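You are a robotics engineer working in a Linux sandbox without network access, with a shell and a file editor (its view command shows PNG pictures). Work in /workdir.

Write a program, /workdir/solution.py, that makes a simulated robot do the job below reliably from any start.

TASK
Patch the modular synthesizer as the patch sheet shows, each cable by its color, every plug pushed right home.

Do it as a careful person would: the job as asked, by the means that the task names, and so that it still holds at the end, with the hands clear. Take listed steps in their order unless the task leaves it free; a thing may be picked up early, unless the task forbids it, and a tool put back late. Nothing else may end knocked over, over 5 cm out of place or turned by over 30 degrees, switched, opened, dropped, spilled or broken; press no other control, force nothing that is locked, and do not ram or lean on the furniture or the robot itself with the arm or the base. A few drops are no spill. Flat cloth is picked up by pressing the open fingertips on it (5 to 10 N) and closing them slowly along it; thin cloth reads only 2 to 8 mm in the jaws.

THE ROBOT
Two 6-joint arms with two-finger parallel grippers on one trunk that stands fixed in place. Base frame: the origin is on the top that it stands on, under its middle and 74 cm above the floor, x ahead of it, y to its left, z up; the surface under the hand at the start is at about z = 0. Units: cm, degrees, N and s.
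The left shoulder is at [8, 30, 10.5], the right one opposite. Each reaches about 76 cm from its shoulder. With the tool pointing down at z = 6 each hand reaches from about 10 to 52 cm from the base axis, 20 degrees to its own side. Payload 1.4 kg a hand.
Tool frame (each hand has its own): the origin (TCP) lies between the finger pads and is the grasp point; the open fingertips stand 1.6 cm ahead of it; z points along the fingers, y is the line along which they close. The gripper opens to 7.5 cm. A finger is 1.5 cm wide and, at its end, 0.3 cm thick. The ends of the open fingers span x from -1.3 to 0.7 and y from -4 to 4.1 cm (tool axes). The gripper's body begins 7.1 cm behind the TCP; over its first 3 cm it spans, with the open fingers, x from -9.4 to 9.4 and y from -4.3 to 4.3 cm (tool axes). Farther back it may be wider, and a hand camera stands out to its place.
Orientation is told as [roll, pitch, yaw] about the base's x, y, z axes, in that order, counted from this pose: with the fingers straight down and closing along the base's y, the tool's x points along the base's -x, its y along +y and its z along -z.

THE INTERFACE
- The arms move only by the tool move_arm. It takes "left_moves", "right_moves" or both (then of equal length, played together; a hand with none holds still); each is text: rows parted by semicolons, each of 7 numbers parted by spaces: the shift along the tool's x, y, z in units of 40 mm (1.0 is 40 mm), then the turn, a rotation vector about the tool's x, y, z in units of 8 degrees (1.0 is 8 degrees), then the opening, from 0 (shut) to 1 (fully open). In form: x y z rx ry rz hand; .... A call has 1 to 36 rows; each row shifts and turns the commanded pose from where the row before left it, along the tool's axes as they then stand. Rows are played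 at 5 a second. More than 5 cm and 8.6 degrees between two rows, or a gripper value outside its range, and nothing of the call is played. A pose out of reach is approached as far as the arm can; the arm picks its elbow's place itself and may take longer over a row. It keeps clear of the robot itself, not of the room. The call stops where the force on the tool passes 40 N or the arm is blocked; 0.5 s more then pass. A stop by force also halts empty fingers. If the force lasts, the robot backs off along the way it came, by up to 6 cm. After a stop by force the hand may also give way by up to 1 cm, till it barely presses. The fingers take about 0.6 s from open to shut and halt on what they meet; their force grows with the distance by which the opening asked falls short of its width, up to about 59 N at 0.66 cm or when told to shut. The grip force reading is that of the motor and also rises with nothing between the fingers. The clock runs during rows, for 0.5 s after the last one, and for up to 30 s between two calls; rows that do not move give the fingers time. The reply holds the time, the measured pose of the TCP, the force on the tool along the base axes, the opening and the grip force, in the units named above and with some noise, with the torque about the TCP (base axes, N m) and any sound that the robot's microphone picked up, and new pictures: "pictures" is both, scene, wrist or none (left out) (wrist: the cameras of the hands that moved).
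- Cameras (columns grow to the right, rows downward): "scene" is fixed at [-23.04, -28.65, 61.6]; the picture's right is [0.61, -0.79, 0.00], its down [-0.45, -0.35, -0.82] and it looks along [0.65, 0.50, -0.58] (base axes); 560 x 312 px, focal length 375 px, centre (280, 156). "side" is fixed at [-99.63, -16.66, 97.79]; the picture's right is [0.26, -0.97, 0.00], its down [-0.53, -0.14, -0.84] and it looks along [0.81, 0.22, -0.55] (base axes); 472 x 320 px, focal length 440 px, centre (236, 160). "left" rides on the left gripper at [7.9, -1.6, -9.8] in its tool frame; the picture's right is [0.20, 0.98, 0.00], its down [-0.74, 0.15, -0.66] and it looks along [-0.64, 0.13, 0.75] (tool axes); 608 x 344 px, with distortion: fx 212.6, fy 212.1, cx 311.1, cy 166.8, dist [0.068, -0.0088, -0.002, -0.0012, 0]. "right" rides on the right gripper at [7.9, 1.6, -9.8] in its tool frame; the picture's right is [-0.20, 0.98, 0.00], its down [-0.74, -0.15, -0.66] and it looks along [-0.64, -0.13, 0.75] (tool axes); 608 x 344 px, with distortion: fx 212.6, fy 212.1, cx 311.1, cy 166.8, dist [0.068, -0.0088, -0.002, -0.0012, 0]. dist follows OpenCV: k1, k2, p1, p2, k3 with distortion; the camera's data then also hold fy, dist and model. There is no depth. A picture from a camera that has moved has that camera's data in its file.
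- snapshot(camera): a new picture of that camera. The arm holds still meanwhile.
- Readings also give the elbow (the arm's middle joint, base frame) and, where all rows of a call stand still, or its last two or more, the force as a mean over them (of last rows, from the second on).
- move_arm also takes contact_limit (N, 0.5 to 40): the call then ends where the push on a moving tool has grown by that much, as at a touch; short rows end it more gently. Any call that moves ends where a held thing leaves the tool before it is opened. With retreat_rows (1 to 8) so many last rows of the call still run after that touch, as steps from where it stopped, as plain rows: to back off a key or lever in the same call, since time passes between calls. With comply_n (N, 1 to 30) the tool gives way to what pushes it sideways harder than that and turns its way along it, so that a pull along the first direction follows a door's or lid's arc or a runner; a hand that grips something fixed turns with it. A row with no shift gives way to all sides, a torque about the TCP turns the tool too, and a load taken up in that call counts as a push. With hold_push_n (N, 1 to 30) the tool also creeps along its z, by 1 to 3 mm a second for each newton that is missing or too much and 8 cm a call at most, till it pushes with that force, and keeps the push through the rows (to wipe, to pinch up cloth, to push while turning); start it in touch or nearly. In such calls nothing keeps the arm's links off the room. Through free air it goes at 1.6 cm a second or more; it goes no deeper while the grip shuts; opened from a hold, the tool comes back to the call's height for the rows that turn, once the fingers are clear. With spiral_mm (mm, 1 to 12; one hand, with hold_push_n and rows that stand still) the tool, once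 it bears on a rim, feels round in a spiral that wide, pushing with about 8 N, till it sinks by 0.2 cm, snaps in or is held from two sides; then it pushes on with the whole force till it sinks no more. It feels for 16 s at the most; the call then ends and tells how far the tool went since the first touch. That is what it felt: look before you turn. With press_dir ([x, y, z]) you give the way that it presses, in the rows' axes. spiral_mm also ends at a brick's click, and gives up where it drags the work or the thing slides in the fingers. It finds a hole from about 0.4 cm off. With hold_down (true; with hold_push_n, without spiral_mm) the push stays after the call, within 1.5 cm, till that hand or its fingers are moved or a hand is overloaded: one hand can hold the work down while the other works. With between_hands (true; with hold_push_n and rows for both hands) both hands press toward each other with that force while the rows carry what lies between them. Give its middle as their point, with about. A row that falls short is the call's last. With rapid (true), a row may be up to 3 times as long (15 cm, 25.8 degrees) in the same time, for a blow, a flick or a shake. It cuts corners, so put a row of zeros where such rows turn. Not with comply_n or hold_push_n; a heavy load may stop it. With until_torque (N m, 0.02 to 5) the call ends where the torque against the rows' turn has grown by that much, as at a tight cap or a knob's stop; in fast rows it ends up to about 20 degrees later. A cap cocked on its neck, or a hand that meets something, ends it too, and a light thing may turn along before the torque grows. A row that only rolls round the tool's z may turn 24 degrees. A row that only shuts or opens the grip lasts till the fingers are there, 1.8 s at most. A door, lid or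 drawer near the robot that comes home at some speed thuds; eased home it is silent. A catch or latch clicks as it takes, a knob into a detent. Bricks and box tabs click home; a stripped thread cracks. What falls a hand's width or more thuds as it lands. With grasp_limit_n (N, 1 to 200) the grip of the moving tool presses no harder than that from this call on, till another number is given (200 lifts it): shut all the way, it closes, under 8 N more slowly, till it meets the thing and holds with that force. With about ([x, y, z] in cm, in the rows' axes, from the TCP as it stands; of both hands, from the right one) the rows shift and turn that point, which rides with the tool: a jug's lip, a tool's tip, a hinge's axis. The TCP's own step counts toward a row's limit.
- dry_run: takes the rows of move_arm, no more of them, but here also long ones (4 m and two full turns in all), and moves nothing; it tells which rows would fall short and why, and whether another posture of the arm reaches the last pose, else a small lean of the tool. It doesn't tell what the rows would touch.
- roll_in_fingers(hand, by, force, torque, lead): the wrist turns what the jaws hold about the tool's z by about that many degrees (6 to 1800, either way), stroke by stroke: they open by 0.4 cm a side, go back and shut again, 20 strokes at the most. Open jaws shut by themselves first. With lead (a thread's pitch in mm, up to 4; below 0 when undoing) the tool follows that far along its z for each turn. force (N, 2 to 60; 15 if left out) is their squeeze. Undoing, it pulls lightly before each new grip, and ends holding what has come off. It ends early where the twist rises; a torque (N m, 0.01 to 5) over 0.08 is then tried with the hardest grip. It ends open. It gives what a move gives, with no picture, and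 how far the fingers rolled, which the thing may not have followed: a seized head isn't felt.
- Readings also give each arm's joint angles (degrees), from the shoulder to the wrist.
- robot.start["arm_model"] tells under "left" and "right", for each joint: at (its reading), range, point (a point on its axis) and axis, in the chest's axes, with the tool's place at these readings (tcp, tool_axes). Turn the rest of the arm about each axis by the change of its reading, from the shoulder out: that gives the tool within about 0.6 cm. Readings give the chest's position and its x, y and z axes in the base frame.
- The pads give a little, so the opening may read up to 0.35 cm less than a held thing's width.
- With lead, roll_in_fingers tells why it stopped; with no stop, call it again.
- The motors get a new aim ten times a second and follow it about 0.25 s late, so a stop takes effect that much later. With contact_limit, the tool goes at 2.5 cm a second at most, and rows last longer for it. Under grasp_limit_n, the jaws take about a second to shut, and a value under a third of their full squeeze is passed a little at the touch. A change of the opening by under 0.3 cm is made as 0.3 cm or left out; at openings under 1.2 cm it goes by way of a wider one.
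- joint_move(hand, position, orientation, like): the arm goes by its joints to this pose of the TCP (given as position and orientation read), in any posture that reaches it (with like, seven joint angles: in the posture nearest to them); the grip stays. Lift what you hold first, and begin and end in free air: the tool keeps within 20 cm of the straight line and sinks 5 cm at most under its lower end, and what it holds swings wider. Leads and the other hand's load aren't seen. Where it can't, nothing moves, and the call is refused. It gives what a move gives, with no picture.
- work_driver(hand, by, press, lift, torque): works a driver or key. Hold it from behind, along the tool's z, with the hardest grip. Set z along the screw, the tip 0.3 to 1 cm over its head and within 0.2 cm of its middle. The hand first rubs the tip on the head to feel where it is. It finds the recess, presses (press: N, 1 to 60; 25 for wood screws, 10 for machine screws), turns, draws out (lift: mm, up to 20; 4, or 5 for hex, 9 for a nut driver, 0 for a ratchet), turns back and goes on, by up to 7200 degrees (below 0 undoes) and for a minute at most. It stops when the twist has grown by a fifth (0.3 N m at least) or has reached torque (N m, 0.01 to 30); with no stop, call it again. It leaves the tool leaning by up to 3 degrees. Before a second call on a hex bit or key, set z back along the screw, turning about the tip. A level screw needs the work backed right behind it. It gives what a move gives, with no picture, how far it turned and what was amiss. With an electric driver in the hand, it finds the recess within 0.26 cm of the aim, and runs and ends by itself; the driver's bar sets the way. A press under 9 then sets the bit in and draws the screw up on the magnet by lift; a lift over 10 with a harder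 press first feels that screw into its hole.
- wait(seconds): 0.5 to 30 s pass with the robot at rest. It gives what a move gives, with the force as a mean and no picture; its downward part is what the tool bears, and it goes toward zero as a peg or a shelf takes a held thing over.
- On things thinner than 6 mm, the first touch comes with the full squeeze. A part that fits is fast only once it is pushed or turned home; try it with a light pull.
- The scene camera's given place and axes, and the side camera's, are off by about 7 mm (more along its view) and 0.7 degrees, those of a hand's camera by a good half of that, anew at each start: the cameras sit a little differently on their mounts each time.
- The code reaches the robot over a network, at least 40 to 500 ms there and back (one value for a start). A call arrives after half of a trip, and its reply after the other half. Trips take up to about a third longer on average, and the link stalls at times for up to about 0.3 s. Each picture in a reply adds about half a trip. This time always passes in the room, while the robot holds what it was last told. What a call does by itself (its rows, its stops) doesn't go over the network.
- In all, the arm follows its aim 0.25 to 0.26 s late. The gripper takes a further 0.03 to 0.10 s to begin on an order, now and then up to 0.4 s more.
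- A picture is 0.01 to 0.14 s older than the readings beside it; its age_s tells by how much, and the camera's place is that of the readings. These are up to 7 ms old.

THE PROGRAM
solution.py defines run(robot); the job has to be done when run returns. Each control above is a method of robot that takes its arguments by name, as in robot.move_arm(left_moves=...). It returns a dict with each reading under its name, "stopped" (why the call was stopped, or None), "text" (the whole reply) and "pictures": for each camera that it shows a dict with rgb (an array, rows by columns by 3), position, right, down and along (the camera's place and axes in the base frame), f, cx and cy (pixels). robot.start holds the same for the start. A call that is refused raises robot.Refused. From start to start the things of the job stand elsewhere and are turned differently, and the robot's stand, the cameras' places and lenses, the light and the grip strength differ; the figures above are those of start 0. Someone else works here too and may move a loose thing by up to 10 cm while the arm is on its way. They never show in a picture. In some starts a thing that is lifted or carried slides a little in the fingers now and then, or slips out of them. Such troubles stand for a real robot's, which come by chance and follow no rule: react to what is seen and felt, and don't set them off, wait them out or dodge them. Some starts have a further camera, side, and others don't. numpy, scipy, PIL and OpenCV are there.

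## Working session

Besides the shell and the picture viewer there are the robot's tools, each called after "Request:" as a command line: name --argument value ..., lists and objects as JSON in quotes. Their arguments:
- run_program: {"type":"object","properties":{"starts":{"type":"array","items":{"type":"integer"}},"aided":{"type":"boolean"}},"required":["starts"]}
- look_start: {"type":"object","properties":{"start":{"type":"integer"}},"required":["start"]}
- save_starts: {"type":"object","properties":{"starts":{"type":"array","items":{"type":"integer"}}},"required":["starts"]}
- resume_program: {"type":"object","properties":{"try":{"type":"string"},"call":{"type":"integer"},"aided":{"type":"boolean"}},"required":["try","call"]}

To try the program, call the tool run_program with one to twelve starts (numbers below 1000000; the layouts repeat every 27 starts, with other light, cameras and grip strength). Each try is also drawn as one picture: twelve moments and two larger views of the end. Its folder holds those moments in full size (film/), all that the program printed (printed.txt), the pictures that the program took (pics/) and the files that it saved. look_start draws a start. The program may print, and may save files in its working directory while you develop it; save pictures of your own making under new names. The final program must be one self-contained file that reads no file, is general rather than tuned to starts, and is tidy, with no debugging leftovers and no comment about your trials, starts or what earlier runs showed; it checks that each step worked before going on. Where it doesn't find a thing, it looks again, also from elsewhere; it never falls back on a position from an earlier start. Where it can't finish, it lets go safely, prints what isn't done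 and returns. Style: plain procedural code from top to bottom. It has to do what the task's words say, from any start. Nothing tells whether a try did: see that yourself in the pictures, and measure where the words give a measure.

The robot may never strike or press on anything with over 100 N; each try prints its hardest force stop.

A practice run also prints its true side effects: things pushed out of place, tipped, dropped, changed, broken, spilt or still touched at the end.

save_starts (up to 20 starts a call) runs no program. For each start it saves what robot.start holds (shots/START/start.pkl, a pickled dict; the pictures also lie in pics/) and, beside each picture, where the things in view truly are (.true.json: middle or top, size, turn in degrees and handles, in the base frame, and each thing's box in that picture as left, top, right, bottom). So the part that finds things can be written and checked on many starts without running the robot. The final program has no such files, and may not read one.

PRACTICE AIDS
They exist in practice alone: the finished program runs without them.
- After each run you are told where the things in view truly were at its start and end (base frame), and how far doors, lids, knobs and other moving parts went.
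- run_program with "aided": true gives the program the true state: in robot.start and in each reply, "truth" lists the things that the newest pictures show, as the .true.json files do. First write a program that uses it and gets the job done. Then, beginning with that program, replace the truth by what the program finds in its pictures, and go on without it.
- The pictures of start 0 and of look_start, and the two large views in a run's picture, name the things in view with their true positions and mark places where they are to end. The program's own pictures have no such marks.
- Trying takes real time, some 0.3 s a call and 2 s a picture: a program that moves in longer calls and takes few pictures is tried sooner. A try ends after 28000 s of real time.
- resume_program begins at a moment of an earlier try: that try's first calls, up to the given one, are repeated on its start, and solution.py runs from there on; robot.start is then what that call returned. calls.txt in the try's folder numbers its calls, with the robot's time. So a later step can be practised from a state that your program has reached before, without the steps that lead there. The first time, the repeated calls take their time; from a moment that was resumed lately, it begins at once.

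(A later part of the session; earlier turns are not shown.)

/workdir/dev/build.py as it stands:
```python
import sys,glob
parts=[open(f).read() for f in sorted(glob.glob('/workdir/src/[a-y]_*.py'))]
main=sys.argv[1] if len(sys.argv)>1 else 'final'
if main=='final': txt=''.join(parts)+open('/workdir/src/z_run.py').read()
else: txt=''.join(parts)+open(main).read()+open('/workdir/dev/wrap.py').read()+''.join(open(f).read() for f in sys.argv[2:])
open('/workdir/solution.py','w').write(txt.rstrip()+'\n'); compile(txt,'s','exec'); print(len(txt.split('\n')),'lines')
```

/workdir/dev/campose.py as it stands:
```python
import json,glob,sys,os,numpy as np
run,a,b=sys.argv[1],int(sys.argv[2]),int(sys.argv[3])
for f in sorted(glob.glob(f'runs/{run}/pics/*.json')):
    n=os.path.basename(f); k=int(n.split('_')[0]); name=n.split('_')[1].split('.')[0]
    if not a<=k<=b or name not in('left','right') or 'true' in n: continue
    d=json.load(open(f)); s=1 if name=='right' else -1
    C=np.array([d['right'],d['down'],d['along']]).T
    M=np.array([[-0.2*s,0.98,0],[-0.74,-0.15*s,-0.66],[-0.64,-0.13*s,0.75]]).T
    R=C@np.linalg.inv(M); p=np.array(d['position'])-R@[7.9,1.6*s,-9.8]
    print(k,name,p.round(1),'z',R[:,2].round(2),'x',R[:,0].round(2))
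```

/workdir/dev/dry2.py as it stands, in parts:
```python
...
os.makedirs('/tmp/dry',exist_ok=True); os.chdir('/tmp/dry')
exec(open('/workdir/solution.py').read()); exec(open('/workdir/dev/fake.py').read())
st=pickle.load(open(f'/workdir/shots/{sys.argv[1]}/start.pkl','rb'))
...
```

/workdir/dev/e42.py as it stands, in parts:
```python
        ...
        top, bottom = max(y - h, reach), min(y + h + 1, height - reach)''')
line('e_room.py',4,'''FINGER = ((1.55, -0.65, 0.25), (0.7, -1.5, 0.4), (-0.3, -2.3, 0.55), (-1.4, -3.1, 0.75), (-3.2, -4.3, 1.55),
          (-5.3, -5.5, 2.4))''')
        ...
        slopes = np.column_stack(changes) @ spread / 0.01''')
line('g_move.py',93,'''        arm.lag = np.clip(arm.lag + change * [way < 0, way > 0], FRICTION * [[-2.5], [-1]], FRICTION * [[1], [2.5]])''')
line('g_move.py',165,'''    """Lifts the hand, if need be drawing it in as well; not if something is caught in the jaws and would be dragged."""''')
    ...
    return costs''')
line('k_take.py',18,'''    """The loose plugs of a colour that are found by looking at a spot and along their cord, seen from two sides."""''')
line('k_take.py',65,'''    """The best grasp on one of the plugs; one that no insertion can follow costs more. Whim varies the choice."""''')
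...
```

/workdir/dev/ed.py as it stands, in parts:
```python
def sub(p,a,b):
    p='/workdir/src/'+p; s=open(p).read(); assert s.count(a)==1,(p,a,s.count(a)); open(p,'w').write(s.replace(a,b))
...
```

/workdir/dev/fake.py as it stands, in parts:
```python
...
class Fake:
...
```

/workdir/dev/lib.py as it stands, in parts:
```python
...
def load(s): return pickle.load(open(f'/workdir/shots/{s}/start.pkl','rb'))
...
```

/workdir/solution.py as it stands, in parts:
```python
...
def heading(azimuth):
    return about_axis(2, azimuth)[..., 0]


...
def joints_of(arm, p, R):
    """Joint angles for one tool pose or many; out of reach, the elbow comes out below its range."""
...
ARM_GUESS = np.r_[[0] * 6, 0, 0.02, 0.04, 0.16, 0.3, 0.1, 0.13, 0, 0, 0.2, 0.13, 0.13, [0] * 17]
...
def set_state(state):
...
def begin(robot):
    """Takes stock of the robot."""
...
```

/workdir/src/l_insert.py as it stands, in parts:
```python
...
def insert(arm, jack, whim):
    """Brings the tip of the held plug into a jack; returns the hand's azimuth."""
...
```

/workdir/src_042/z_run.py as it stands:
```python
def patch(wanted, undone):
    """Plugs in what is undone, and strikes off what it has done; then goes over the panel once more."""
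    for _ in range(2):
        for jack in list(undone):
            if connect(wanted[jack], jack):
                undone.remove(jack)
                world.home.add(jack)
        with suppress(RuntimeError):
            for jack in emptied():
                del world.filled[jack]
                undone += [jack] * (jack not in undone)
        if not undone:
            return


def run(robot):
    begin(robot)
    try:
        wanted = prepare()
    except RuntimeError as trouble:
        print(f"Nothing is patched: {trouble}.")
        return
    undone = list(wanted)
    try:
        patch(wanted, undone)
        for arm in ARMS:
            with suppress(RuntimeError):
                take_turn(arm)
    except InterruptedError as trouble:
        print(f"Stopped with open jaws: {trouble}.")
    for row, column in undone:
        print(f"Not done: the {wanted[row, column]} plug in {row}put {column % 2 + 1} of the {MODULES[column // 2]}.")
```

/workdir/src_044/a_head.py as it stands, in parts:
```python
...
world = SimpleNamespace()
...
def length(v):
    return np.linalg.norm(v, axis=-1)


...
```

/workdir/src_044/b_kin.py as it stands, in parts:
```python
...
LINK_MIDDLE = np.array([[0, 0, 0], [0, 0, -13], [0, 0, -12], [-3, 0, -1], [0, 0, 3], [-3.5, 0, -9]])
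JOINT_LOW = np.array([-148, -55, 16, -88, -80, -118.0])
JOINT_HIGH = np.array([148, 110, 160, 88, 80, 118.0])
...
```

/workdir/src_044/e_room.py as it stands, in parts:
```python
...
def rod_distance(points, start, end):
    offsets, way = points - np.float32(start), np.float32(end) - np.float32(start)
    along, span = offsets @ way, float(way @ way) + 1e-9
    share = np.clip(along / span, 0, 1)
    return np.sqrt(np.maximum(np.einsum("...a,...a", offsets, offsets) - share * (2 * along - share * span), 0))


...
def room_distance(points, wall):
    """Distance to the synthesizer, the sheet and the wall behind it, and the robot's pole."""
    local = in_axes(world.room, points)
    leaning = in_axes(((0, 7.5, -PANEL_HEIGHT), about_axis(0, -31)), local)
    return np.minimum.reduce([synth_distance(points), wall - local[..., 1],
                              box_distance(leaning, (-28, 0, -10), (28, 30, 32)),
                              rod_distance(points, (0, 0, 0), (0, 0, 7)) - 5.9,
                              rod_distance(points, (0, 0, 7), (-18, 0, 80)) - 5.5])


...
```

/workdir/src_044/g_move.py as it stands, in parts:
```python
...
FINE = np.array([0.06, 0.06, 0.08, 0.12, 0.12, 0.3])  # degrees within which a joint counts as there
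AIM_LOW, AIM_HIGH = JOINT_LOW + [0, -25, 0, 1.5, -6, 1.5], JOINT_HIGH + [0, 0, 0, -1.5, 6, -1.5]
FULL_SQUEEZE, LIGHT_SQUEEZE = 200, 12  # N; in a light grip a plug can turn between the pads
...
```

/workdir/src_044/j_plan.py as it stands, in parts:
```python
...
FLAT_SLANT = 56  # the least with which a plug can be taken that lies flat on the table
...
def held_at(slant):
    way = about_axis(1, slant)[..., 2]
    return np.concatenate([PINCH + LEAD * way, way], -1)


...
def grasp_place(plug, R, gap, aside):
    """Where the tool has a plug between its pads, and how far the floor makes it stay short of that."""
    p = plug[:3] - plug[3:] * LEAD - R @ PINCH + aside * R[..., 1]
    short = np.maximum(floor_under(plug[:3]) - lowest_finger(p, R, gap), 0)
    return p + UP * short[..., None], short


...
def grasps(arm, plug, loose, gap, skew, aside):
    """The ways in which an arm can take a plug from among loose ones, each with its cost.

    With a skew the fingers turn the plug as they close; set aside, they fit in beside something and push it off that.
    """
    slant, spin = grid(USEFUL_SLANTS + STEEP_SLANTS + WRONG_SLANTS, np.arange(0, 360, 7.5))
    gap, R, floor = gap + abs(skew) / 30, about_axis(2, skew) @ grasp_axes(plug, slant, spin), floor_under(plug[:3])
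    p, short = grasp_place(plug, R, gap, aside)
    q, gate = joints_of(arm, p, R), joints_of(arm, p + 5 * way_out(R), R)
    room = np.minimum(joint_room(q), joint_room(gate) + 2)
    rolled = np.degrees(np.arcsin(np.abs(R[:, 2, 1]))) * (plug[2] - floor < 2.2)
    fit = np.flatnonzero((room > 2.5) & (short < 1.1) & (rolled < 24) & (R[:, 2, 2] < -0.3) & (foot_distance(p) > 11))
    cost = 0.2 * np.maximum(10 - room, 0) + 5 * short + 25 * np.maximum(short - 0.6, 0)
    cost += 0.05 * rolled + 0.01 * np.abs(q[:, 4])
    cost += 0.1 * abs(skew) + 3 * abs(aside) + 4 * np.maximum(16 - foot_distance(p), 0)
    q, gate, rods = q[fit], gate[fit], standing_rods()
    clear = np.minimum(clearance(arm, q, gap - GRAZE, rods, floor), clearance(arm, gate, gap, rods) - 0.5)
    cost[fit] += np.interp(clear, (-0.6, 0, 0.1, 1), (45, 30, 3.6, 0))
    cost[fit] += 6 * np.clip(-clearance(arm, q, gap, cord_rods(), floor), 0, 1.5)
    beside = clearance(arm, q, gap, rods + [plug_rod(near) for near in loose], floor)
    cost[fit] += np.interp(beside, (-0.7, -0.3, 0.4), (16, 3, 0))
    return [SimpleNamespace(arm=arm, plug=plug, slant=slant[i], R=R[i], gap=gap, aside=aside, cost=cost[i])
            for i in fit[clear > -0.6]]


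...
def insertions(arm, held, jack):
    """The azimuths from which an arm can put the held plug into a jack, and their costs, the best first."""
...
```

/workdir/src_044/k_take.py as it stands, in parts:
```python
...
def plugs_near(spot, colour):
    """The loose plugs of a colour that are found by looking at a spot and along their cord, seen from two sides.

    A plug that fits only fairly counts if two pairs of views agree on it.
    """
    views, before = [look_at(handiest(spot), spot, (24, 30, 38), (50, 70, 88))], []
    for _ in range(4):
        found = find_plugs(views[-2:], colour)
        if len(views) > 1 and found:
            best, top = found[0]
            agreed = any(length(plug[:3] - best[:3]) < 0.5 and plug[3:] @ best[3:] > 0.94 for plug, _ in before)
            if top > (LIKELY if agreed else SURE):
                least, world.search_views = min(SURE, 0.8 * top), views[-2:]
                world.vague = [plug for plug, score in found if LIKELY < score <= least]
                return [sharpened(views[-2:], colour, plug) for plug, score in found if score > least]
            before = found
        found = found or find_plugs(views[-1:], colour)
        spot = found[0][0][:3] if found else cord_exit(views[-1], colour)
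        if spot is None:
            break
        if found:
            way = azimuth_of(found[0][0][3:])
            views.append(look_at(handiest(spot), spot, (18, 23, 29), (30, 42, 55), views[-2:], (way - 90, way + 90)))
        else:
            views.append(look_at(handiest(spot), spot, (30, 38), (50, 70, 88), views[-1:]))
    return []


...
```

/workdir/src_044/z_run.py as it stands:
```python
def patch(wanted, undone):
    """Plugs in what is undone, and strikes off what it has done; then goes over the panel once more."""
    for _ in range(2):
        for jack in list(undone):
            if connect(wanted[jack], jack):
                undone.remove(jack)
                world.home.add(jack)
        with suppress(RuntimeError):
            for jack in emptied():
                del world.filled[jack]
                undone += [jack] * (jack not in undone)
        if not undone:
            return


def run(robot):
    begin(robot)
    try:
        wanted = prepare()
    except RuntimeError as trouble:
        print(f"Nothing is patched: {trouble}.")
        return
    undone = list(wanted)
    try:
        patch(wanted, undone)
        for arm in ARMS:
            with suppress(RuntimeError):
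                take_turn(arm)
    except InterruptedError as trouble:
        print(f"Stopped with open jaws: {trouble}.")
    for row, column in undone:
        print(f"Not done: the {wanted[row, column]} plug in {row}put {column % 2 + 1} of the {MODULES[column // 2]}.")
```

```bash
cd /workdir; cat dev/ed.py; grep -n "JOINT_LOW\|joint_room" src/*.py | cut -c1-150; python3 - <<'E'
import sys; sys.path.insert(0,'/workdir/dev')
from ed import *
sub('b_kin.py',"JOINT_LOW = np.array([-148, -55, 16, -88, -80, -118.0])","JOINT_LOW = np.array([-148, -55, 32, -88, -80, -118.0])  # with a straighter elbow the arm is unsteady")
sub('g_move.py',"JOINT_LOW + [0, -25, 0, 1.5, -6, 1.5]","JOINT_LOW + [0, -25, -8, 1.5, -6, 1.5]")
sub('e_room.py',"the wall behind it, and the robot's pole.","the wall behind it, and the robot's pole and head.")
sub('e_room.py',"rod_distance(points, (0, 0, 7), (-18, 0, 80)) - 5.5])","rod_distance(points, (0, 0, 7), (-18, 0, 80)) - 5.5,\n                              rod_distance(points, (-20, 0, 76), (-8, 0, 76)) - 15])")
sub('k_take.py',"        if spot is None:\n            break\n        if found:","        if spot is None or spot[0] < 2 or length(spot - world.panel[0]) > 60:\n            break\n        if found:")
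E
grep -n "def cord_exit" -A22 src/*.py | cut -c1-170; sed -n 1,60p dev/dry2.py | head -40; python3 dev/campose.py 044_start131 520 658 | awk '{print $1,$2,$3,$4,$5,$6}' | tr '\n' ';' | cut -c1-3500
```

```text
def sub(p,a,b):
    p='/workdir/src/'+p; s=open(p).read(); assert s.count(a)==1,(p,a,s.count(a)); open(p,'w').write(s.replace(a,b))
def cut(p,a,b,new):
    p='/workdir/src/'+p; s=open(p).read(); i=s.index(a); j=s.index(b,i) if b else len(s); open(p,'w').write(s[:i]+new+s[j:])
src/b_kin.py:8:JOINT_LOW = np.array([-148, -55, 16, -88, -80, -118.0])
src/b_kin.py:46:def joint_room(q):
src/b_kin.py:47:    return np.minimum(q - JOINT_LOW, JOINT_HIGH - q).min(-1)
src/e_room.py:170:    return np.clip(np.vstack([*raised, *tucked, strewn]), JOINT_LOW + 4, JOINT_HIGH - 4)
src/g_move.py:5:AIM_LOW, AIM_HIGH = JOINT_LOW + [0, -25, 0, 1.5, -6, 1.5], JOINT_HIGH + [0, 0, 0, -1.5, 6, -1.5]
src/g_move.py:57:    q = np.clip(arm.q, JOINT_LOW + 1, JOINT_HIGH - 1)
src/g_move.py:99:    fit = joint_room(q) > -1
src/g_move.py:111:    if joint_room(path[-1]) < -1:
src/g_move.py:174:    best = np.argmax(np.minimum(joint_room(joints_of(arm, ends, R)), 1))
src/h_look.py:96:    fit = np.flatnonzero(joint_room(q) > 8)
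src/j_plan.py:65:    room = np.minimum(joint_room(q), joint_room(gate) + 2)
src/j_plan.py:100:        fit = (joint_room(deep) > 5) & (joint_room(high) > 2) & (clearance(arm, deep, 2.6, rods) > 0.2)
src/j_plan.py:112:    room = np.minimum(joint_room(q), joint_room(gate) + 2)
src/k_take.py:201:    cost += 0.08 * length(spots - plug[:3]) + 0.2 * np.maximum(12 - joint_room(q).min(1), 0)
src/k_take.py:206:    fit = np.flatnonzero(joint_room(q).min(1) > 5)
src/k_take.py:229:        cramped = np.maximum(12 - joint_room(q).min(1), 0)
src/k_take.py:258:    fit = np.flatnonzero(np.minimum(joint_room(q), joint_room(before)) > 5)
src/l_insert.py:40:    fit = np.flatnonzero(joint_room(looks) > 8)
src/i_plug.py:188:def cord_exit(view, colour):
src/i_plug.py-189-    """A place on the table where a cord of a colour runs out of the view, or None."""
src/i_plug.py-190-    rim = view["free"] > cv2.erode(view["free"], np.ones((9, 9), np.uint8), borderValue=0)
src/i_plug.py-191-    pixels = np.argwhere(rim & (tint(view, colour) > 0.6))[:, ::-1]
src/i_plug.py-192-    if not len(pixels):
src/i_plug.py-193-        return None
src/i_plug.py-194-    spots = table_points(view, pixels, 0)
src/i_plug.py-195-    spots = spots[on_table(spots) & (in_axes(world.room, spots)[:, 1] < 8) & ~behind_synth(view["p"], spots)]
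src/i_plug.py-196-    return world.dice.choice(spots) if len(spots) > 5 else None
src/i_plug.py-197-
src/i_plug.py-198-
src/i_plug.py-199-def sphere_directions(count):
src/i_plug.py-200-    heights = np.linspace(-1, 1, count + 2)[1:-1]
src/i_plug.py-201-    return heading(137.5 * np.arange(count)) * np.sqrt(1 - heights ** 2)[:, None] + UP * heights[:, None]
src/i_plug.py-202-
src/i_plug.py-203-
src/i_plug.py-204-def find_plugs(views, colour, flat=False):
src/i_plug.py-205-    """The loose plugs of a colour that some views show, each with its likeness, the best first."""
src/i_plug.py-206-    trials, level = [], heading(np.arange(0, 360, 15))
src/i_plug.py-207-    for view, pixel in [(view, pixel) for view in views for pixel in blob_pixels(view, colour)]:
src/i_plug.py-208-        spot = table_points(view, pixel, PLUG_RADIUS)
src/i_plug.py-209-        plugs = [np.hstack([spot + level * along, level]) for along in (-0.4, 0.4)]
src/i_plug.py-210-        if not flat:
"""crash check of the handling code with a blind kinematic robot: dry2.py START NCHARS"""
import sys,pickle,os,json,glob
os.makedirs('/tmp/dry',exist_ok=True); os.chdir('/tmp/dry')
exec(open('/workdir/solution.py').read()); exec(open('/workdir/dev/fake.py').read())
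st=pickle.load(open(f'/workdir/shots/{sys.argv[1]}/start.pkl','rb'))
T=[t for f in glob.glob(f'/workdir/shots/{sys.argv[1]}/pics/*true.json') for t in json.load(open(f))['things']]
def calibrate(arm): take_turn(arm)
def read_sheet(): return [('yellow',[('out',0),('in',2)]),('red',[('out',2),('in',4)]),('green',[('out',1),('in',6)]),('blue',[('out',4),('in',8)]),('white',[('out',6),('in',9)])]
def locate(c):
    P={tuple(t['centre']):np.r_[t['centre'],heading(t['yaw']-90)] for t in T if t['name']==c+' plug'}
    return list(P.values()) or [np.r_[25,0,.6,-1,0,0.]]
def refit_plug(v,c,p,n): return p,1
def adjusted(v,c,p,ch): return p,1
def see(arm): return hand_view(arm)
_fj=find_jack
def find_jack(*a): _fj(*a); return world.dice.random()<.8
_rep=Fake.rep
def rep(s):
    r=_rep(s); r['heard']='snap' if world.dice.random()<.1 else None; return r
Fake.rep=rep
run(Fake(st)); print(open('notes.txt').read()[-int(sys.argv[2]):])
520 left [29. 21. 4.4] z;524 left [28.6 20.1 2. ];525 left [29.2 20.5 2.1] z;528 left [29.3 20.6 1.9] z;531 right [25. 10.9 23.5] z;534 left [33.9 8.5 11.9] z;535 left [34.8 9. 10.1] z;537 left [34.9 8.9 8.5] z;538 left [34.1 8.4 8.9] z;542 left [34.1 8.2 8. ];555 left [28.4 18.8 11.7] z;556 left [24.6 12.9 17. ];557 left [48.7 23.3 21.1] z;558 left [35. 7.6 21.2] z;559 left [42.6 34.6 13.5] z;561 left [ 8.1 8.9 16.8];562 left [24.9 12. 13.2] z;563 left [22.4 8.1 16.5] z;564 left [39.7 15.7 17.7] z;565 left [25.8 9.4 22.5] z;567 left [42.7 38.8 10.4] z;568 left [36. 26.7 15.7] z;569 left [44.2 78.8 10.3] z;570 left [27.7 28.2 11.2] z;571 left [40.6 25.4 9. ];574 right [ -6.4 -14.7 11.8];577 left [ 3.4 14.4 16.6];579 right [ 1.6 -10.7 12.1];581 left [38.9 48.6 11.4] z;582 left [49.1 22.4 15.7] z;583 left [38.9 22. 10.2] z;585 right [ 25. -22.3 10.4];588 left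 [ 9.1 14.5 10.;589 left [19.8 8.8 12.2] z;590 left [29.9 19.8 10.8] z;591 left [28.2 16.4 15.5] z;592 left [43.4 32.2 12.9] z;593 left [33.7 23.4 9.2] z;594 left [32.5 15.9 12.8] z;595 left [37.5 27.7 10.5] z;596 left [51.9 37.5 9.7] z;597 left [42.3 31.3 12.3] z;598 left [43.1 34.9 9.7] z;599 left [36.8 22.6 11. ];600 left [47.2 29.5 11.4] z;602 right [ 15.4 -11.1 12.5];604 right [20.8 -7.9 20.7] z;605 right [48.9 8.8 12.1] z;606 right [37.7 -5.9 11.5] z;607 right [38.5 0.1 20.2] z;609 left [14.9 38.2 12.3] z;610 left [27.8 13.6 8. ];611 left [28.7 16.9 14.8] z;612 left [42.4 33.1 14.3] z;614 right [ 5.8 -10.7 9.1];616 left [28.6 -1.7 13. ];617 left [29.1 -2.5 8.5] z;625 left [24.4 2.7 21. ];626 left [29.9 8.5 18.7] z;627 left [24.2 12.1 15.8] z;628 left [25.6 15.8 19.8] z;629 left [26.4 11.7 9.9] z;631 left [ 5.3 8.2 11.5];632 left [ 2.4 11.7 15.5];633 left [45. 29.9 11. ];634 left [36. 25.1 14.6] z;635 left [39.5 21.5 12.6] z;637 left [26.4 20.3 12.2] z;638 left [28.8 16.2 9. ];641 left [-12.1 -0.7 9.2] z;642 left [-0.4 11.2 11.6] z;644 left [13.9 6.6 10.7] z;645 left [26.3 11.2 11.4] z;646 left [24.4 12.5 16.2] z;647 left [37.6 9.8 15.4] z;649 left [33.3 20.7 22.4] z;650 left [27.1 10.6 13. ];651 left [37.4 20.3 13.6] z;652 left [41.7 30.5 17. ];653 left [23. 9.6 14.4] z;654 left [51.7 37.7 10. ];655 left [43.6 30.6 13.9] z;656 left [42.8 24.1 12.6] z;657 left [41.5 29.9 10.4] z;658 left [47. 30. 12.2] z;
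```

```bash
cd /workdir; python3 dev/build.py src/z_run.py dev/hooks.py; cp solution.py /tmp/dev_045.py; sed 's#/workdir/solution.py#/tmp/dev_045.py#; s#/tmp/dry#/tmp/dry16#g' dev/dry2.py > /tmp/dry_a.py; (OMP_NUM_THREADS=1 timeout 500 python3 /tmp/dry_a.py 16 300 > /tmp/dry_a.out 2>&1 &) ; python3 dev/build.py final; nproc; sed -n 120,260p src/i_plug.py; python3 - <<'E'
from PIL import Image
fs=['/workdir/runs/044_start131/pics/%s.png'%n for n in ('556_left','558_left','564_left','565_left','626_left','647_left')]
W=Image.new('RGB',(1824,688))
for i,f in enumerate(fs): W.paste(Image.open(f).convert('RGB'),(608*(i%3),344*(i//3)))
W.save('/tmp/m131.png')
E
```

```text
2229 lines
2110 lines
2
        elite = trials[np.argsort(-scores)[:count // 8]]
        covariance = 0.25 * covariance + 0.75 * (elite - best).T @ (elite - best) / len(elite)
        best, top = elite[0], scores.max()
    return best, top


def normal_plugs(numbers):
    return np.concatenate([numbers[..., :3], unit(numbers[..., 3:])], -1)


def fit_plug(views, colour, plug):
    """The plug near a given one that fits the views best, and how well."""
    def score(trials):
        plugs = normal_plugs(trials)
        return np.mean([likeness(view, colour, plugs) for view in views], 0) - implausibility(plugs)

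    best, top = climb(score, plug, np.repeat((0.3, 0.15), 3))
    return normal_plugs(best), top


def adjusted(view, colour, plug, changes):
    """The plug that fits a view best when changed by about as much as each of some changes, and how well it fits."""
    def score(shares):
        plugs = normal_plugs(plug + shares @ changes)
        return (likeness(view, colour, plugs) + likeness(view, colour, plugs, True)) / 2 - 0.005 * (shares ** 2).sum(-1)

    best, top = climb(score, np.zeros(len(changes)), np.ones(len(changes)), count=40 * len(changes))
    return normal_plugs(plug + best @ changes), top


def shifting(v):
    return np.r_[v, 0, 0, 0]


def tilting(v):
    return np.r_[0, 0, 0, v]


def refit_plug(view, colour, plug, normal):
    """The plug, shifted and turned in a plane until it fits a view best, and how well that is."""
    across = unit(np.cross(normal, plug[3:]))
    changes = [shifting(0.5 * across), shifting(0.5 * np.cross(normal, across)), tilting(0.1 * across)]
    return adjusted(view, colour, plug, changes)


def sharpened(views, colour, plug):
    """The plug with the direction that its edges show in the views."""
    fits = [refit_plug(view, colour, plug, unit(plug[:3] - view["p"]))[0] for view in views]
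    normals = np.array([np.cross(unit(fit[:3] - view["p"]), fit[3:]) for fit, view in zip(fits, views)])
    return settled(np.r_[plug[:3], unit(np.linalg.solve(normals.T @ normals + 0.03 * np.eye(3), plug[3:]))])


def on_table(spots):
    return (spots[:, 0] > -10) & (box_distance(in_axes(world.room, spots), (-65, -52, -9), (65, 25, 0)) < 0)


def blob_pixels(view, colour):
    """The middles of patches of a colour that are about as thick as a plug."""
    thickness = cv2.distanceTransform(np.uint8(tint(view, colour) > 0.45) * view["free"], cv2.DIST_L2, 5)
    smooth = blur(thickness, 2.5)
    pixels = np.argwhere((smooth >= cv2.dilate(smooth, np.ones((7, 7), np.uint8))) & (thickness > 1.3))[:, ::-1]
    if not len(pixels):
        return pixels
    spots = table_points(view, pixels, PLUG_RADIUS)
    radii = thickness[pixels[:, 1], pixels[:, 0]] * length(spots - view["p"]) / view["lens"][0]
    return pixels[(radii > 0.3) & (radii < 2.2) & on_table(spots)]


def cord_exit(view, colour):
    """A place on the table where a cord of a colour runs out of the view, or None."""
    rim = view["free"] > cv2.erode(view["free"], np.ones((9, 9), np.uint8), borderValue=0)
    pixels = np.argwhere(rim & (tint(view, colour) > 0.6))[:, ::-1]
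    if not len(pixels):
        return None
    spots = table_points(view, pixels, 0)
    spots = spots[on_table(spots) & (in_axes(world.room, spots)[:, 1] < 8) & ~behind_synth(view["p"], spots)]
    return world.dice.choice(spots) if len(spots) > 5 else None


def sphere_directions(count):
    heights = np.linspace(-1, 1, count + 2)[1:-1]
    return heading(137.5 * np.arange(count)) * np.sqrt(1 - heights ** 2)[:, None] + UP * heights[:, None]


def find_plugs(views, colour, flat=False):
    """The loose plugs of a colour that some views show, each with its likeness, the best first."""
    trials, level = [], heading(np.arange(0, 360, 15))
    for view, pixel in [(view, pixel) for view in views for pixel in blob_pixels(view, colour)]:
        spot = table_points(view, pixel, PLUG_RADIUS)
        plugs = [np.hstack([spot + level * along, level]) for along in (-0.4, 0.4)]
        if not flat:
            ways = sphere_directions(70)
            spots = spot - unit(spot - view["p"]) * np.arange(0.5, length(spot - view["p"]) - 9, 0.7)[:, None]
            spots = spots[(spots[:, 2] < 13) & (synth_distance(spots) > 0.3) & (synth_distance(spots) < 12)]
            plugs += [np.hstack([np.tile(place, (len(ways), 1)), ways]) for place in spots]
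        plugs = np.vstack(plugs)
        plugs = plugs[room_distance(plugs[:, :3], 21) > 0.2]
        if len(plugs):
            scores = np.mean([likeness(v, colour, plugs) for v in views], 0) - implausibility(plugs)
            best = np.argmax(scores)
            turned = np.argmax(scores - 9 * (plugs[:, 3:] @ plugs[best, 3:] > 0.3))
            trials += [(plugs[i], scores[i]) for i in (best, turned) if scores[i] > 0.05]
    trials.sort(key=lambda trial: -trial[1])
    fits = sorted((fit_plug(views, colour, plug) for plug, _ in trials[:8 * len(views)]), key=lambda fit: -fit[1])
    found = []
    for plug, score in fits:
        seated = any(rod_distance(plug[:3], *rod[:2]) < 1.1 for rod in standing_rods())
        known = any(rod_distance(plug[:3], p[:3] - 2 * p[3:], p[:3] + 2 * p[3:]) <= 1 for p, _ in found)
        if score > 0.35 and not seated and not known:
            found.append((plug, score))
    return found
```

View /tmp/m131.png

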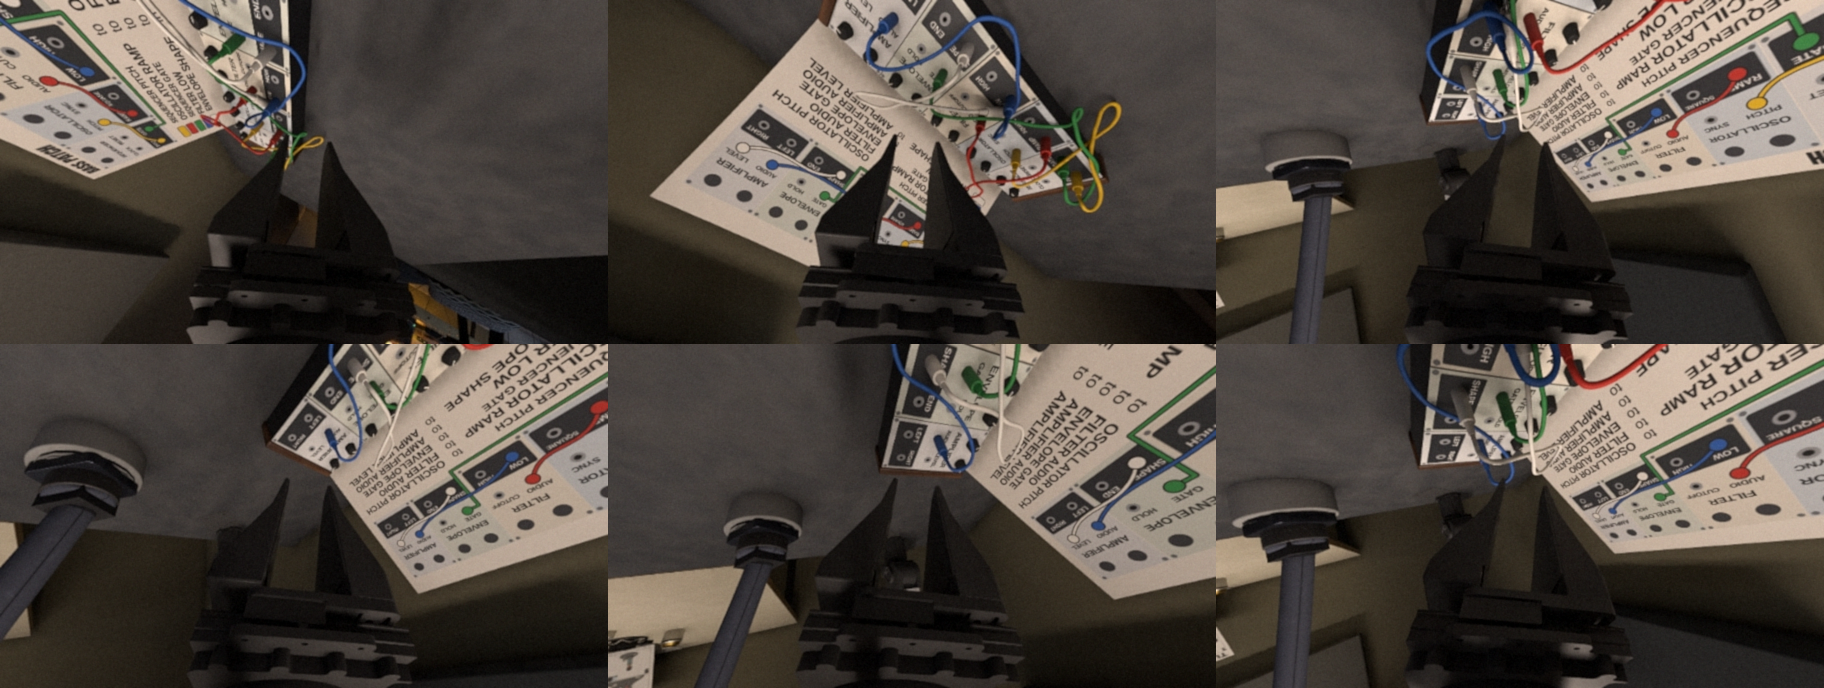

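```bash
cd /workdir; cat /tmp/dry_a.out | tail -8; ls shots | tr '\n' ' '; cat src/x_start.py; grep -n "def set_state" -A16 src/f_calib.py; python3 -c "
import json,glob
T=json.load(open(glob.glob('shots/16/pics/*true.json')[0]))['things']
print([(t['name'],t.get('centre'),t.get('yaw')) for t in T][:8])"; cat dev/fake.py | head -30
```

```text
[350 t703] push_in [right [in 9]] -> None
[350 t703] ## push_in  => 
[351 t705] plug_in [white [in 9]] -> None
[351 t705] connect [white [in 9]] -> True
[354 t718] emptied [] -> []
[355 t725] park [right] -> None
[356 t726] park [left] -> None

0 1 10 11 12 13 14 15 16 17 18 19 2 20 21 22 23 24 25 26 27 28 29 3 30 31 32 33 34 35 36 37 38 39 4 5 6 7 8 9 # ---------------------------------------------------------------- the job

def begin(robot):
    """Takes stock of the robot."""
    world.robot, world.dice = robot, np.random.default_rng(1)
    world.filled, world.doubtful, world.home, world.snapped = {}, set(), set(), False
    world.last_seen, world.search_views, world.vague, world.balance, world.tried, world.mishaps = {}, [], [], {}, [], 0
    world.fixed_cameras = [name for name in ("scene", "side") if name in robot.start["pictures"]]
    for index, arm in enumerate(ARMS):
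        arm.drawn = SimpleNamespace(base=np.array([6, 30 * arm.side, 10.5]), axes=np.eye(3))
        arm.states = 3 + index * len(ARM_DOUBT) + np.arange(len(ARM_DOUBT))
        arm.q, arm.held, arm.in_step = None, None, True
        arm.lag, arm.way = np.array([-FRICTION, FRICTION]), np.zeros(6)
    take_reply(robot.start)
    for arm in ARMS:
        p, R = tool_pose(arm.drawn, arm.q)
        arm.first_view = view_of(arm.name, robot.start["pictures"][arm.name])
        arm.drawn.mount = (arm.first_view["p"] - p) @ R, R.T @ arm.first_view["R"]
        arm.aim, arm.gap, arm.squeeze = arm.q, min(arm.width, FULL_GAP), FULL_SQUEEZE


def sight_panel(misses):
    """Finds the panel with the fixed cameras, to begin the calibration from there.

    The sheet's drawing looks much like it, so a match counts more if its details fit, and less near earlier misses.
    """
    matches = []
    for view in map(snapshot, world.fixed_cameras):
        for score, guess in find_panel(view):
            closer = panel_near(view, guess)
            merit = score + 0.25 * ((closer is not None) - sum(math.dist(guess[:2], miss[:2]) < 4 for miss in misses))
            matches.append((merit, view["name"], guess if closer is None else closer))
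    _, world.overseer, world.overseen = max(matches, key=lambda match: match[0])
    set_state(np.r_[world.overseen, ARM_GUESS, ARM_GUESS])
    world.doubt = np.diag(np.r_[3, 3, 2.5, ARM_DOUBT, ARM_DOUBT] ** 2)
    world.room = world.panel
    for arm in ARMS:
        centres, radii = robot_balls(arm, arm.q, FULL_GAP)
        arm.at_rest, arm.parked, arm.calibrated = arm_rods(arm, arm.q), False, False
        arm.wall = max(21.0, float((in_axes(world.room, centres)[:, 1] + radii).max()))


def prepare():
    """Calibrates both arms against the panel and reads the sheet; returns the colour that belongs in each jack."""
    misses = []
    while len(misses) < 4:
        sight_panel(misses)
        with suppress(RuntimeError):
            for arm in sorted(ARMS, key=lambda arm: -length(arm.base - world.panel[0])):
                calibrate(arm)
            break
        misses.append(world.overseen)
    else:
        raise RuntimeError("the panel is not to be seen")
    pin_panel()
    return {jack: colour for colour, jacks in read_sheet() for jack in jacks}


12:def set_state(state):
13-    world.state = state
14-    world.panel = level_plane(*state[:3])
15-    for arm in ARMS:
16-        mount, base = state[arm.states[MOUNT_PART]], state[arm.states[BASE_PART]]
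17-        arm.base, arm.axes = arm.drawn.base + base[:3], turn([*base[3:], 0])
18-        arm.mount = arm.drawn.mount[0] + mount[:3], turn(mount[3:]) @ arm.drawn.mount[1]
19-
20-
21-def joint_terms(arm, q, way):
22-    load = gravity_torques(arm, q)
23-    return np.hstack([np.eye(6), np.diag(load), np.diag(np.clip(load / 0.15 - way, -1, 1)), np.eye(6)])
24-
25-
26-def true_joints(arm):
27-    return arm.q + joint_terms(arm, arm.q, arm.way) @ world.state[arm.states[JOINT_PART]]
28-
[('yellow patch cable', [27.0, -17.3, 0.3], None), ('yellow plug', [17.9, -24.0, 0.6], -44.0), ('yellow plug', [20.5, -26.5, 0.6], -45.0), ('red patch cable', [10.6, -2.9, 0.3], None), ('red plug', [2.5, -10.8, 0.6], -37.0), ('red plug', [5.5, -13.0, 0.6], -37.0), ('green patch cable', [23.3, 16.1, 0.3], None), ('green plug', [19.0, 4.1, 0.6], -11.0)]
# kinematic stand-in for dry checks
class Fake:
    class Refused(Exception): pass
    def __init__(s,st):
        s.start=st; s.P={h:(np.array(st[h+'_position']),Rotation.from_euler('xyz',st[h+'_orientation'],degrees=True).as_matrix()@TOOL_DOWN) for h in ("left","right")}; s.w={h:7.49 for h in ("left","right")}; s.t=0; s.n=0
    def rep(s):
        r=dict(s.start); r['text']=''; r['clock']=s.t; s.n+=1
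        for h,(p,R) in s.P.items():
            r[h+'_position']=p; r[h+'_orientation']=Rotation.from_matrix(R@TOOL_DOWN).as_euler('xyz',degrees=True); r[h+'_grip_width']=s.w[h]
        return r
    def dry_run(s,**k): return {"text":"(dry)"}
    def snapshot(s,camera): return {'pictures':s.start['pictures']}
    def move_arm(s,pictures=None,**k):
        for a,t in ((a,t) for a,t in k.items() if a.endswith("_moves")):
            h=a.split('_')[0]; p,R=s.P[h]; rows=t.split(';'); assert len(rows)<=36
            for row in rows:
                v=np.array(row.split(),float); assert length(v[:3])*4<=5 and length(v[3:6])*8<=8.6
                p,R=p+R@v[:3]*4,R@turn(v[3:6]*8); s.t+=.2; s.w[h]=max(v[6]*7.5,1.08)
            s.P[h]=p,R; s.t+=.5
        return s.rep()
    def joint_move(s,hand,position,orientation,like): return s.rep()
```

```bash
cd /workdir; python3 - <<'E'
import sys; sys.path.insert(0,'/workdir/dev')
from ed import *
sub('j_plan.py',"    cost += 0.05 * rolled + 0.01 * np.abs(q[:, 4])\n","    cost += 0.05 * rolled + 0.01 * np.abs(q[:, 4]) + 0.2 * np.maximum(50 - q[:, 2], 0)\n")
E
python3 dev/build.py final; cat > dev/reach45.py <<'E'
import sys,pickle,json,glob
exec(open('/workdir/'+sys.argv[1]).read()); exec(open('/workdir/dev/fake.py').read())
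W=[('yellow',[('out',0),('in',2)]),('red',[('out',2),('in',4)]),('green',[('out',1),('in',6)]),('blue',[('out',4),('in',8)]),('white',[('out',6),('in',9)])]
for n in range(27):
    st=pickle.load(open(f'/workdir/shots/{n}/start.pkl','rb'))
    T=[t for f in glob.glob(f'/workdir/shots/{n}/pics/*true.json') for t in json.load(open(f))['things']]
    s=[t for t in T if 'synth' in t['name'] and t.get('yaw') is not None][0]
    if n==0: print(s['name'],s['centre'],s['yaw'])
    begin(Fake(st)); yaw=s['yaw']
    yaw=[y for y in (yaw-90,yaw,yaw+90,yaw-180,yaw+180,yaw-270) if -165<y<-14][0]
    set_state(np.r_[s['centre'][:2],yaw,ARM_GUESS,ARM_GUESS]); world.room=world.panel
    for a in ARMS: a.wall=21.;a.at_rest=[]
    out=[]; world.filled={}
    for c,js in W:
        for j in js:
            cs=[insertions(a,held_at(FLAT_SLANT),j)[1] for a in ARMS]
            out.append(min([x[0] for x in cs if len(x)] or [99])); world.filled[j]=c
    world.filled={}; far=[]
    for t in {tuple(t['centre']):t for t in T if t['name'].endswith(' plug')}.values():
        plug=np.r_[t['centre'],heading(t['yaw']-90)]
        if min(length(plug[:3]-a.base) for a in ARMS)>48:
            G=[g for a in ARMS for sk in range(-60,61,20) for g in grasps(a,plug,[],3.0,sk,0)]
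            g=min(G,key=lambda g:g.cost) if G else None
            far.append((t['name'][:1],round(g.cost,1),int(joints_of(g.arm,grasp_place(plug,g.R,g.gap,0)[0],g.R)[2])) if g else (t['name'],None))
    print(n,int(yaw),np.round(out).astype(int).tolist(),[(a,float(b),c) for a,b,c in far] if all(len(f)==3 for f in far) else far,flush=True)
E
(OMP_NUM_THREADS=1 python3 dev/reach45.py final_044.py > /tmp/r44 2>&1 &); OMP_NUM_THREADS=1 timeout 200 python3 dev/reach45.py solution.py > /tmp/r45 2>&1; sleep 2; paste -d'\n' /tmp/r44 /tmp/r45 | cut -c1-200
```

```text
2110 lines
modular synthesizer [41.3, 10.8, 3.2] -135.0
modular synthesizer [41.3, 10.8, 3.2] -135.0
0 -135 [2, 1, 1, 0, 1, 0, 0, 0, 0, 0] [('r', 3.0, 58), ('r', 2.6, 47)]
0 -135 [2, 1, 1, 0, 1, 0, 0, 0, 0, 0] [('r', 3.0, 58), ('r', 2.9, 63)]
1 -129 [4, 4, 3, 3, 3, 1, 2, 1, 1, 1] [('white plug', None), ('white plug', None)]
1 -129 [4, 5, 3, 3, 3, 1, 2, 1, 1, 1] [('white plug', None), ('white plug', None)]
2 -86 [1, 1, 1, 0, 1, 0, 1, 0, 1, 0] []
2 -86 [1, 1, 1, 0, 1, 0, 1, 0, 1, 0] []
3 -131 [5, 4, 3, 2, 4, 1, 1, 1, 1, 1] [('blue plug', None)]
3 -131 [5, 4, 3, 2, 4, 1, 1, 1, 1, 1] [('blue plug', None)]
Traceback (most recent call last):
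Traceback (most recent call last):
  File "/workdir/dev/reach45.py", line 7, in <module>
  File "/workdir/dev/reach45.py", line 7, in <module>
    s=[t for t in T if 'synth' in t['name'] and t.get('yaw') is not None][0]
IndexError: list index out of range
IndexError: list index out of range
```

```bash
cd /workdir; sed -i "s/    s=\[t for t in T if 'synth' in t\['name'\] and t.get('yaw') is not None\]\[0\]/    s=([t for t in T if 'synth' in t['name'] and t.get('yaw') is not None]+[None])[0]\n    if s is None: print(n,'no synth'); continue/; s/else (t\['name'\],None))/else (t['name'][:1]+str(t['centre']),-1,0))/" dev/reach45.py; (OMP_NUM_THREADS=1 python3 dev/reach45.py final_044.py > /tmp/r44 2>&1 &); OMP_NUM_THREADS=1 timeout 200 python3 dev/reach45.py solution.py > /tmp/r45 2>&1; sleep 3; paste -d'\n' /tmp/r44 /tmp/r45 | uniq | cut -c1-200
```

```text
modular synthesizer [41.3, 10.8, 3.2] -135.0
0 -135 [2, 1, 1, 0, 1, 0, 0, 0, 0, 0] [('r', 3.0, 58), ('r', 2.6, 47)]
0 -135 [2, 1, 1, 0, 1, 0, 0, 0, 0, 0] [('r', 3.0, 58), ('r', 2.9, 63)]
1 -129 [4, 4, 3, 3, 3, 1, 2, 1, 1, 1] [('w[58.8, -32.0, 0.6]', -1.0, 0), ('w[62.3, -33.4, 0.6]', -1.0, 0)]
1 -129 [4, 5, 3, 3, 3, 1, 2, 1, 1, 1] [('w[58.8, -32.0, 0.6]', -1.0, 0), ('w[62.3, -33.4, 0.6]', -1.0, 0)]
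2 -86 [1, 1, 1, 0, 1, 0, 1, 0, 1, 0] []
3 -131 [5, 4, 3, 2, 4, 1, 1, 1, 1, 1] [('b[46.7, -55.6, 0.6]', -1.0, 0)]
4 no synth
5 -91 [0, 2, 1, 4, 1, 3, 3, 2, 2, 2] []
6 no synth
7 -91 [0, 3, 2, 4, 1, 3, 3, 2, 2, 1] []
8 -99 [2, 4, 3, 2, 2, 1, 1, 0, 1, 0] []
9 -135 [6, 5, 4, 3, 5, 1, 2, 1, 1, 1] [('b[46.7, -54.2, 0.6]', -1.0, 0), ('b[50.3, -55.3, 0.6]', -1.0, 0)]
9 -135 [7, 5, 5, 3, 6, 1, 2, 1, 1, 1] [('b[46.7, -54.2, 0.6]', -1.0, 0), ('b[50.3, -55.3, 0.6]', -1.0, 0)]
10 -91 [1, 0, 0, 0, 1, 0, 0, 0, 0, 0] []
11 -136 [1, 1, 1, 0, 1, 0, 0, 0, 0, 0] [('r', 3.2, 56), ('r', 2.3, 59)]
12 -138 [5, 5, 4, 2, 4, 1, 2, 1, 1, 1] []
12 -138 [5, 5, 4, 2, 5, 1, 2, 1, 1, 1] []
13 -137 [6, 4, 4, 2, 5, 1, 1, 1, 1, 1] [('b[61.6, -52.0, 0.6]', -1.0, 0), ('b[62.9, -55.5, 0.6]', -1.0, 0), ('w[50.6, -45.3, 0.6]', -1.0, 0), ('w[51.2, -49.1, 0.6]', -1.0, 0)]
14 -133 [7, 5, 4, 3, 5, 1, 2, 1, 1, 1] [('b[69.7, -48.1, 0.6]', -1.0, 0), ('b[73.5, -48.7, 0.6]', -1.0, 0)]
14 -133 [8, 5, 4, 3, 5, 1, 2, 1, 1, 1] [('b[69.7, -48.1, 0.6]', -1.0, 0), ('b[73.5, -48.7, 0.6]', -1.0, 0)]
15 -138 [6, 5, 4, 2, 5, 1, 2, 1, 1, 1] [('b[61.8, -46.2, 0.6]', -1.0, 0), ('b[62.3, -49.9, 0.6]', -1.0, 0), ('w[51.0, -44.7, 0.6]', -1.0, 0)]
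15 -138 [7, 5, 4, 2, 6, 1, 2, 1, 1, 1] [('b[61.8, -46.2, 0.6]', -1.0, 0), ('b[62.3, -49.9, 0.6]', -1.0, 0), ('w[51.0, -44.7, 0.6]', -1.0, 0)]
16 no synth
17 -142 [5, 5, 4, 3, 4, 2, 3, 1, 2, 1] [('b[56.0, -45.7, 0.6]', -1.0, 0), ('b[58.8, -48.3, 0.6]', -1.0, 0)]
17 -142 [5, 5, 4, 3, 5, 2, 3, 1, 2, 1] [('b[56.0, -45.7, 0.6]', -1.0, 0), ('b[58.8, -48.3, 0.6]', -1.0, 0)]
18 -89 [1, 3, 2, 3, 2, 2, 2, 1, 1, 1] []
19 -139 [5, 5, 4, 3, 4, 1, 3, 1, 2, 1] [('b[56.7, -45.3, 0.6]', -1.0, 0), ('b[58.3, -48.7, 0.6]', -1.0, 0)]
19 -139 [5, 5, 4, 3, 5, 1, 3, 1, 2, 1] [('b[56.7, -45.3, 0.6]', -1.0, 0), ('b[58.3, -48.7, 0.6]', -1.0, 0)]
20 -87 [0, 1, 0, 0, 0, 0, 0, 1, 0, 2] []
21 -88 [0, 2, 0, 3, 0, 4, 2, 2, 3, 2] []
22 -135 [3, 3, 2, 2, 2, 1, 2, 1, 2, 1] [('b[57.6, -33.5, 0.6]', -1.0, 0), ('b[61.1, -35.0, 0.6]', -1.0, 0)]
23 no synth
24 no synth
25 -88 [0, 0, 0, 0, 0, 0, 0, 0, 0, 1] []
26 -134 [4, 5, 4, 2, 4, 1, 2, 1, 1, 1] [('b[67.0, -37.2, 0.6]', -1.0, 0), ('b[70.0, -39.5, 0.6]', -1.0, 0)]
26 -134 [5, 5, 4, 2, 4, 1, 2, 1, 1, 1] [('b[67.0, -37.2, 0.6]', -1.0, 0), ('b[70.0, -39.5, 0.6]', -1.0, 0)]
```

```bash
cd /workdir; sed -i "s/(yaw-90,yaw,yaw+90/(yaw,yaw-90,yaw+90/; s/    if s is None: print/    if n==16: s=dict(centre=[48.6,-16.7],yaw=-46)\n    if s is None: print/" dev/reach45.py; (OMP_NUM_THREADS=1 python3 dev/reach45.py final_044.py > /tmp/r44 2>&1 &); OMP_NUM_THREADS=1 timeout 200 python3 dev/reach45.py solution.py > /tmp/r45 2>&1; sleep 3; paste -d'\n' /tmp/r44 /tmp/r45 | uniq | cut -c1-200
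```

```text
modular synthesizer [41.3, 10.8, 3.2] -135.0
0 -135 [2, 1, 1, 0, 1, 0, 0, 0, 0, 0] [('r', 3.0, 58), ('r', 2.6, 47)]
0 -135 [2, 1, 1, 0, 1, 0, 0, 0, 0, 0] [('r', 3.0, 58), ('r', 2.9, 63)]
1 -39 [0, 0, 0, 1, 0, 3, 0, 4, 2, 4] [('w', 1.9, 52), ('w', 3.3, 43)]
1 -39 [0, 0, 0, 1, 0, 3, 0, 4, 2, 4] [('w', 1.9, 52), ('w', 5.0, 52)]
2 -86 [1, 1, 1, 0, 1, 0, 1, 0, 1, 0] []
3 -41 [1, 0, 0, 1, 1, 2, 1, 4, 1, 4] [('b', 1.9, 80)]
4 no synth
5 -91 [0, 2, 1, 4, 1, 3, 3, 2, 2, 2] []
6 no synth
7 -91 [0, 3, 2, 4, 1, 3, 3, 2, 2, 1] []
8 -99 [2, 4, 3, 2, 2, 1, 1, 0, 1, 0] []
9 -45 [0, 0, 0, 1, 0, 2, 1, 4, 1, 4] [('b', 1.9, 72), ('b', 2.0, 52)]
10 -91 [1, 0, 0, 0, 1, 0, 0, 0, 0, 0] []
11 -136 [1, 1, 1, 0, 1, 0, 0, 0, 0, 0] [('r', 3.2, 56), ('r', 2.3, 59)]
12 -48 [0, 0, 0, 1, 0, 2, 0, 3, 1, 4] []
13 -47 [0, 0, 0, 1, 0, 2, 1, 3, 1, 4] [('b', 3.2, 36), ('b', 4.8, 35), ('w', 2.2, 57), ('w', 2.6, 66)]
13 -47 [0, 0, 0, 1, 0, 2, 1, 3, 1, 4] [('b', 4.8, 56), ('b', 7.4, 46), ('w', 2.2, 57), ('w', 2.6, 66)]
14 -43 [0, 0, 0, 1, 0, 3, 1, 4, 2, 5] [('b', 40.5, 43), ('b[73.5, -48.7, 0.6]', -1.0, 0)]
14 -43 [0, 0, 0, 1, 0, 3, 1, 4, 2, 5] [('b', 41.8, 43), ('b[73.5, -48.7, 0.6]', -1.0, 0)]
15 -48 [0, 0, 0, 1, 0, 2, 0, 3, 1, 4] [('b', 2.8, 64), ('b', 2.8, 53), ('w', 1.9, 82)]
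16 -46 [0, 0, 0, 1, 0, 2, 1, 4, 1, 4] [('b', 8.8, 49), ('b', 19.0, 25)]
16 -46 [0, 0, 0, 1, 0, 2, 1, 4, 1, 4] [('b', 8.9, 49), ('b', 20.2, 50)]
17 -52 [0, 1, 0, 1, 0, 2, 0, 3, 1, 3] [('b', 1.9, 62), ('b', 3.3, 55)]
18 -89 [1, 3, 2, 3, 2, 2, 2, 1, 1, 1] []
19 -49 [0, 1, 0, 1, 0, 2, 0, 3, 1, 4] [('b', 2.8, 62), ('b', 2.9, 43)]
19 -49 [0, 1, 0, 1, 0, 2, 0, 3, 1, 4] [('b', 2.8, 62), ('b', 2.9, 63)]
20 -87 [0, 1, 0, 0, 0, 0, 0, 1, 0, 2] []
21 -88 [0, 2, 0, 3, 0, 4, 2, 2, 3, 2] []
22 -45 [0, 0, 0, 0, 0, 0, 0, 2, 0, 2] [('b', 1.9, 55), ('b', 3.3, 48)]
22 -45 [0, 0, 0, 0, 0, 0, 0, 2, 0, 2] [('b', 1.9, 55), ('b', 3.7, 48)]
23 no synth
24 no synth
25 -88 [0, 0, 0, 0, 0, 0, 0, 0, 0, 1] []
26 -44 [0, 0, 0, 1, 0, 2, 0, 3, 1, 4] [('b', 6.8, 48), ('b', 13.4, 38)]
26 -44 [0, 0, 0, 1, 0, 2, 0, 3, 1, 4] [('b', 7.0, 48), ('b', 15.8, 38)]
```

```bash
cd /workdir; python3 dev/build.py final; diff final_044.py solution.py; cp solution.py final_045.py; cp -r src src_045; python3 -m py_compile solution.py && echo ok
```

```text
2110 lines
77c77
< JOINT_LOW = np.array([-148, -55, 16, -88, -80, -118.0])
---
> JOINT_LOW = np.array([-148, -55, 32, -88, -80, -118.0])  # with a straighter elbow the arm is unsteady
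420c420
<     """Distance to the synthesizer, the sheet and the wall behind it, and the robot's pole."""
---
>     """Distance to the synthesizer, the sheet and the wall behind it, and the robot's pole and head."""
426c426,427
<                               rod_distance(points, (0, 0, 7), (-18, 0, 80)) - 5.5])
---
>                               rod_distance(points, (0, 0, 7), (-18, 0, 80)) - 5.5,
>                               rod_distance(points, (-20, 0, 76), (-8, 0, 76)) - 15])
634c635
< AIM_LOW, AIM_HIGH = JOINT_LOW + [0, -25, 0, 1.5, -6, 1.5], JOINT_HIGH + [0, 0, 0, -1.5, 6, -1.5]
---
> AIM_LOW, AIM_HIGH = JOINT_LOW + [0, -25, -8, 1.5, -6, 1.5], JOINT_HIGH + [0, 0, 0, -1.5, 6, -1.5]
1301c1302
<     cost += 0.05 * rolled + 0.01 * np.abs(q[:, 4])
---
>     cost += 0.05 * rolled + 0.01 * np.abs(q[:, 4]) + 0.2 * np.maximum(50 - q[:, 2], 0)
1400c1401
<         if spot is None:
---
>         if spot is None or spot[0] < 2 or length(spot - world.panel[0]) > 60:
ok
```

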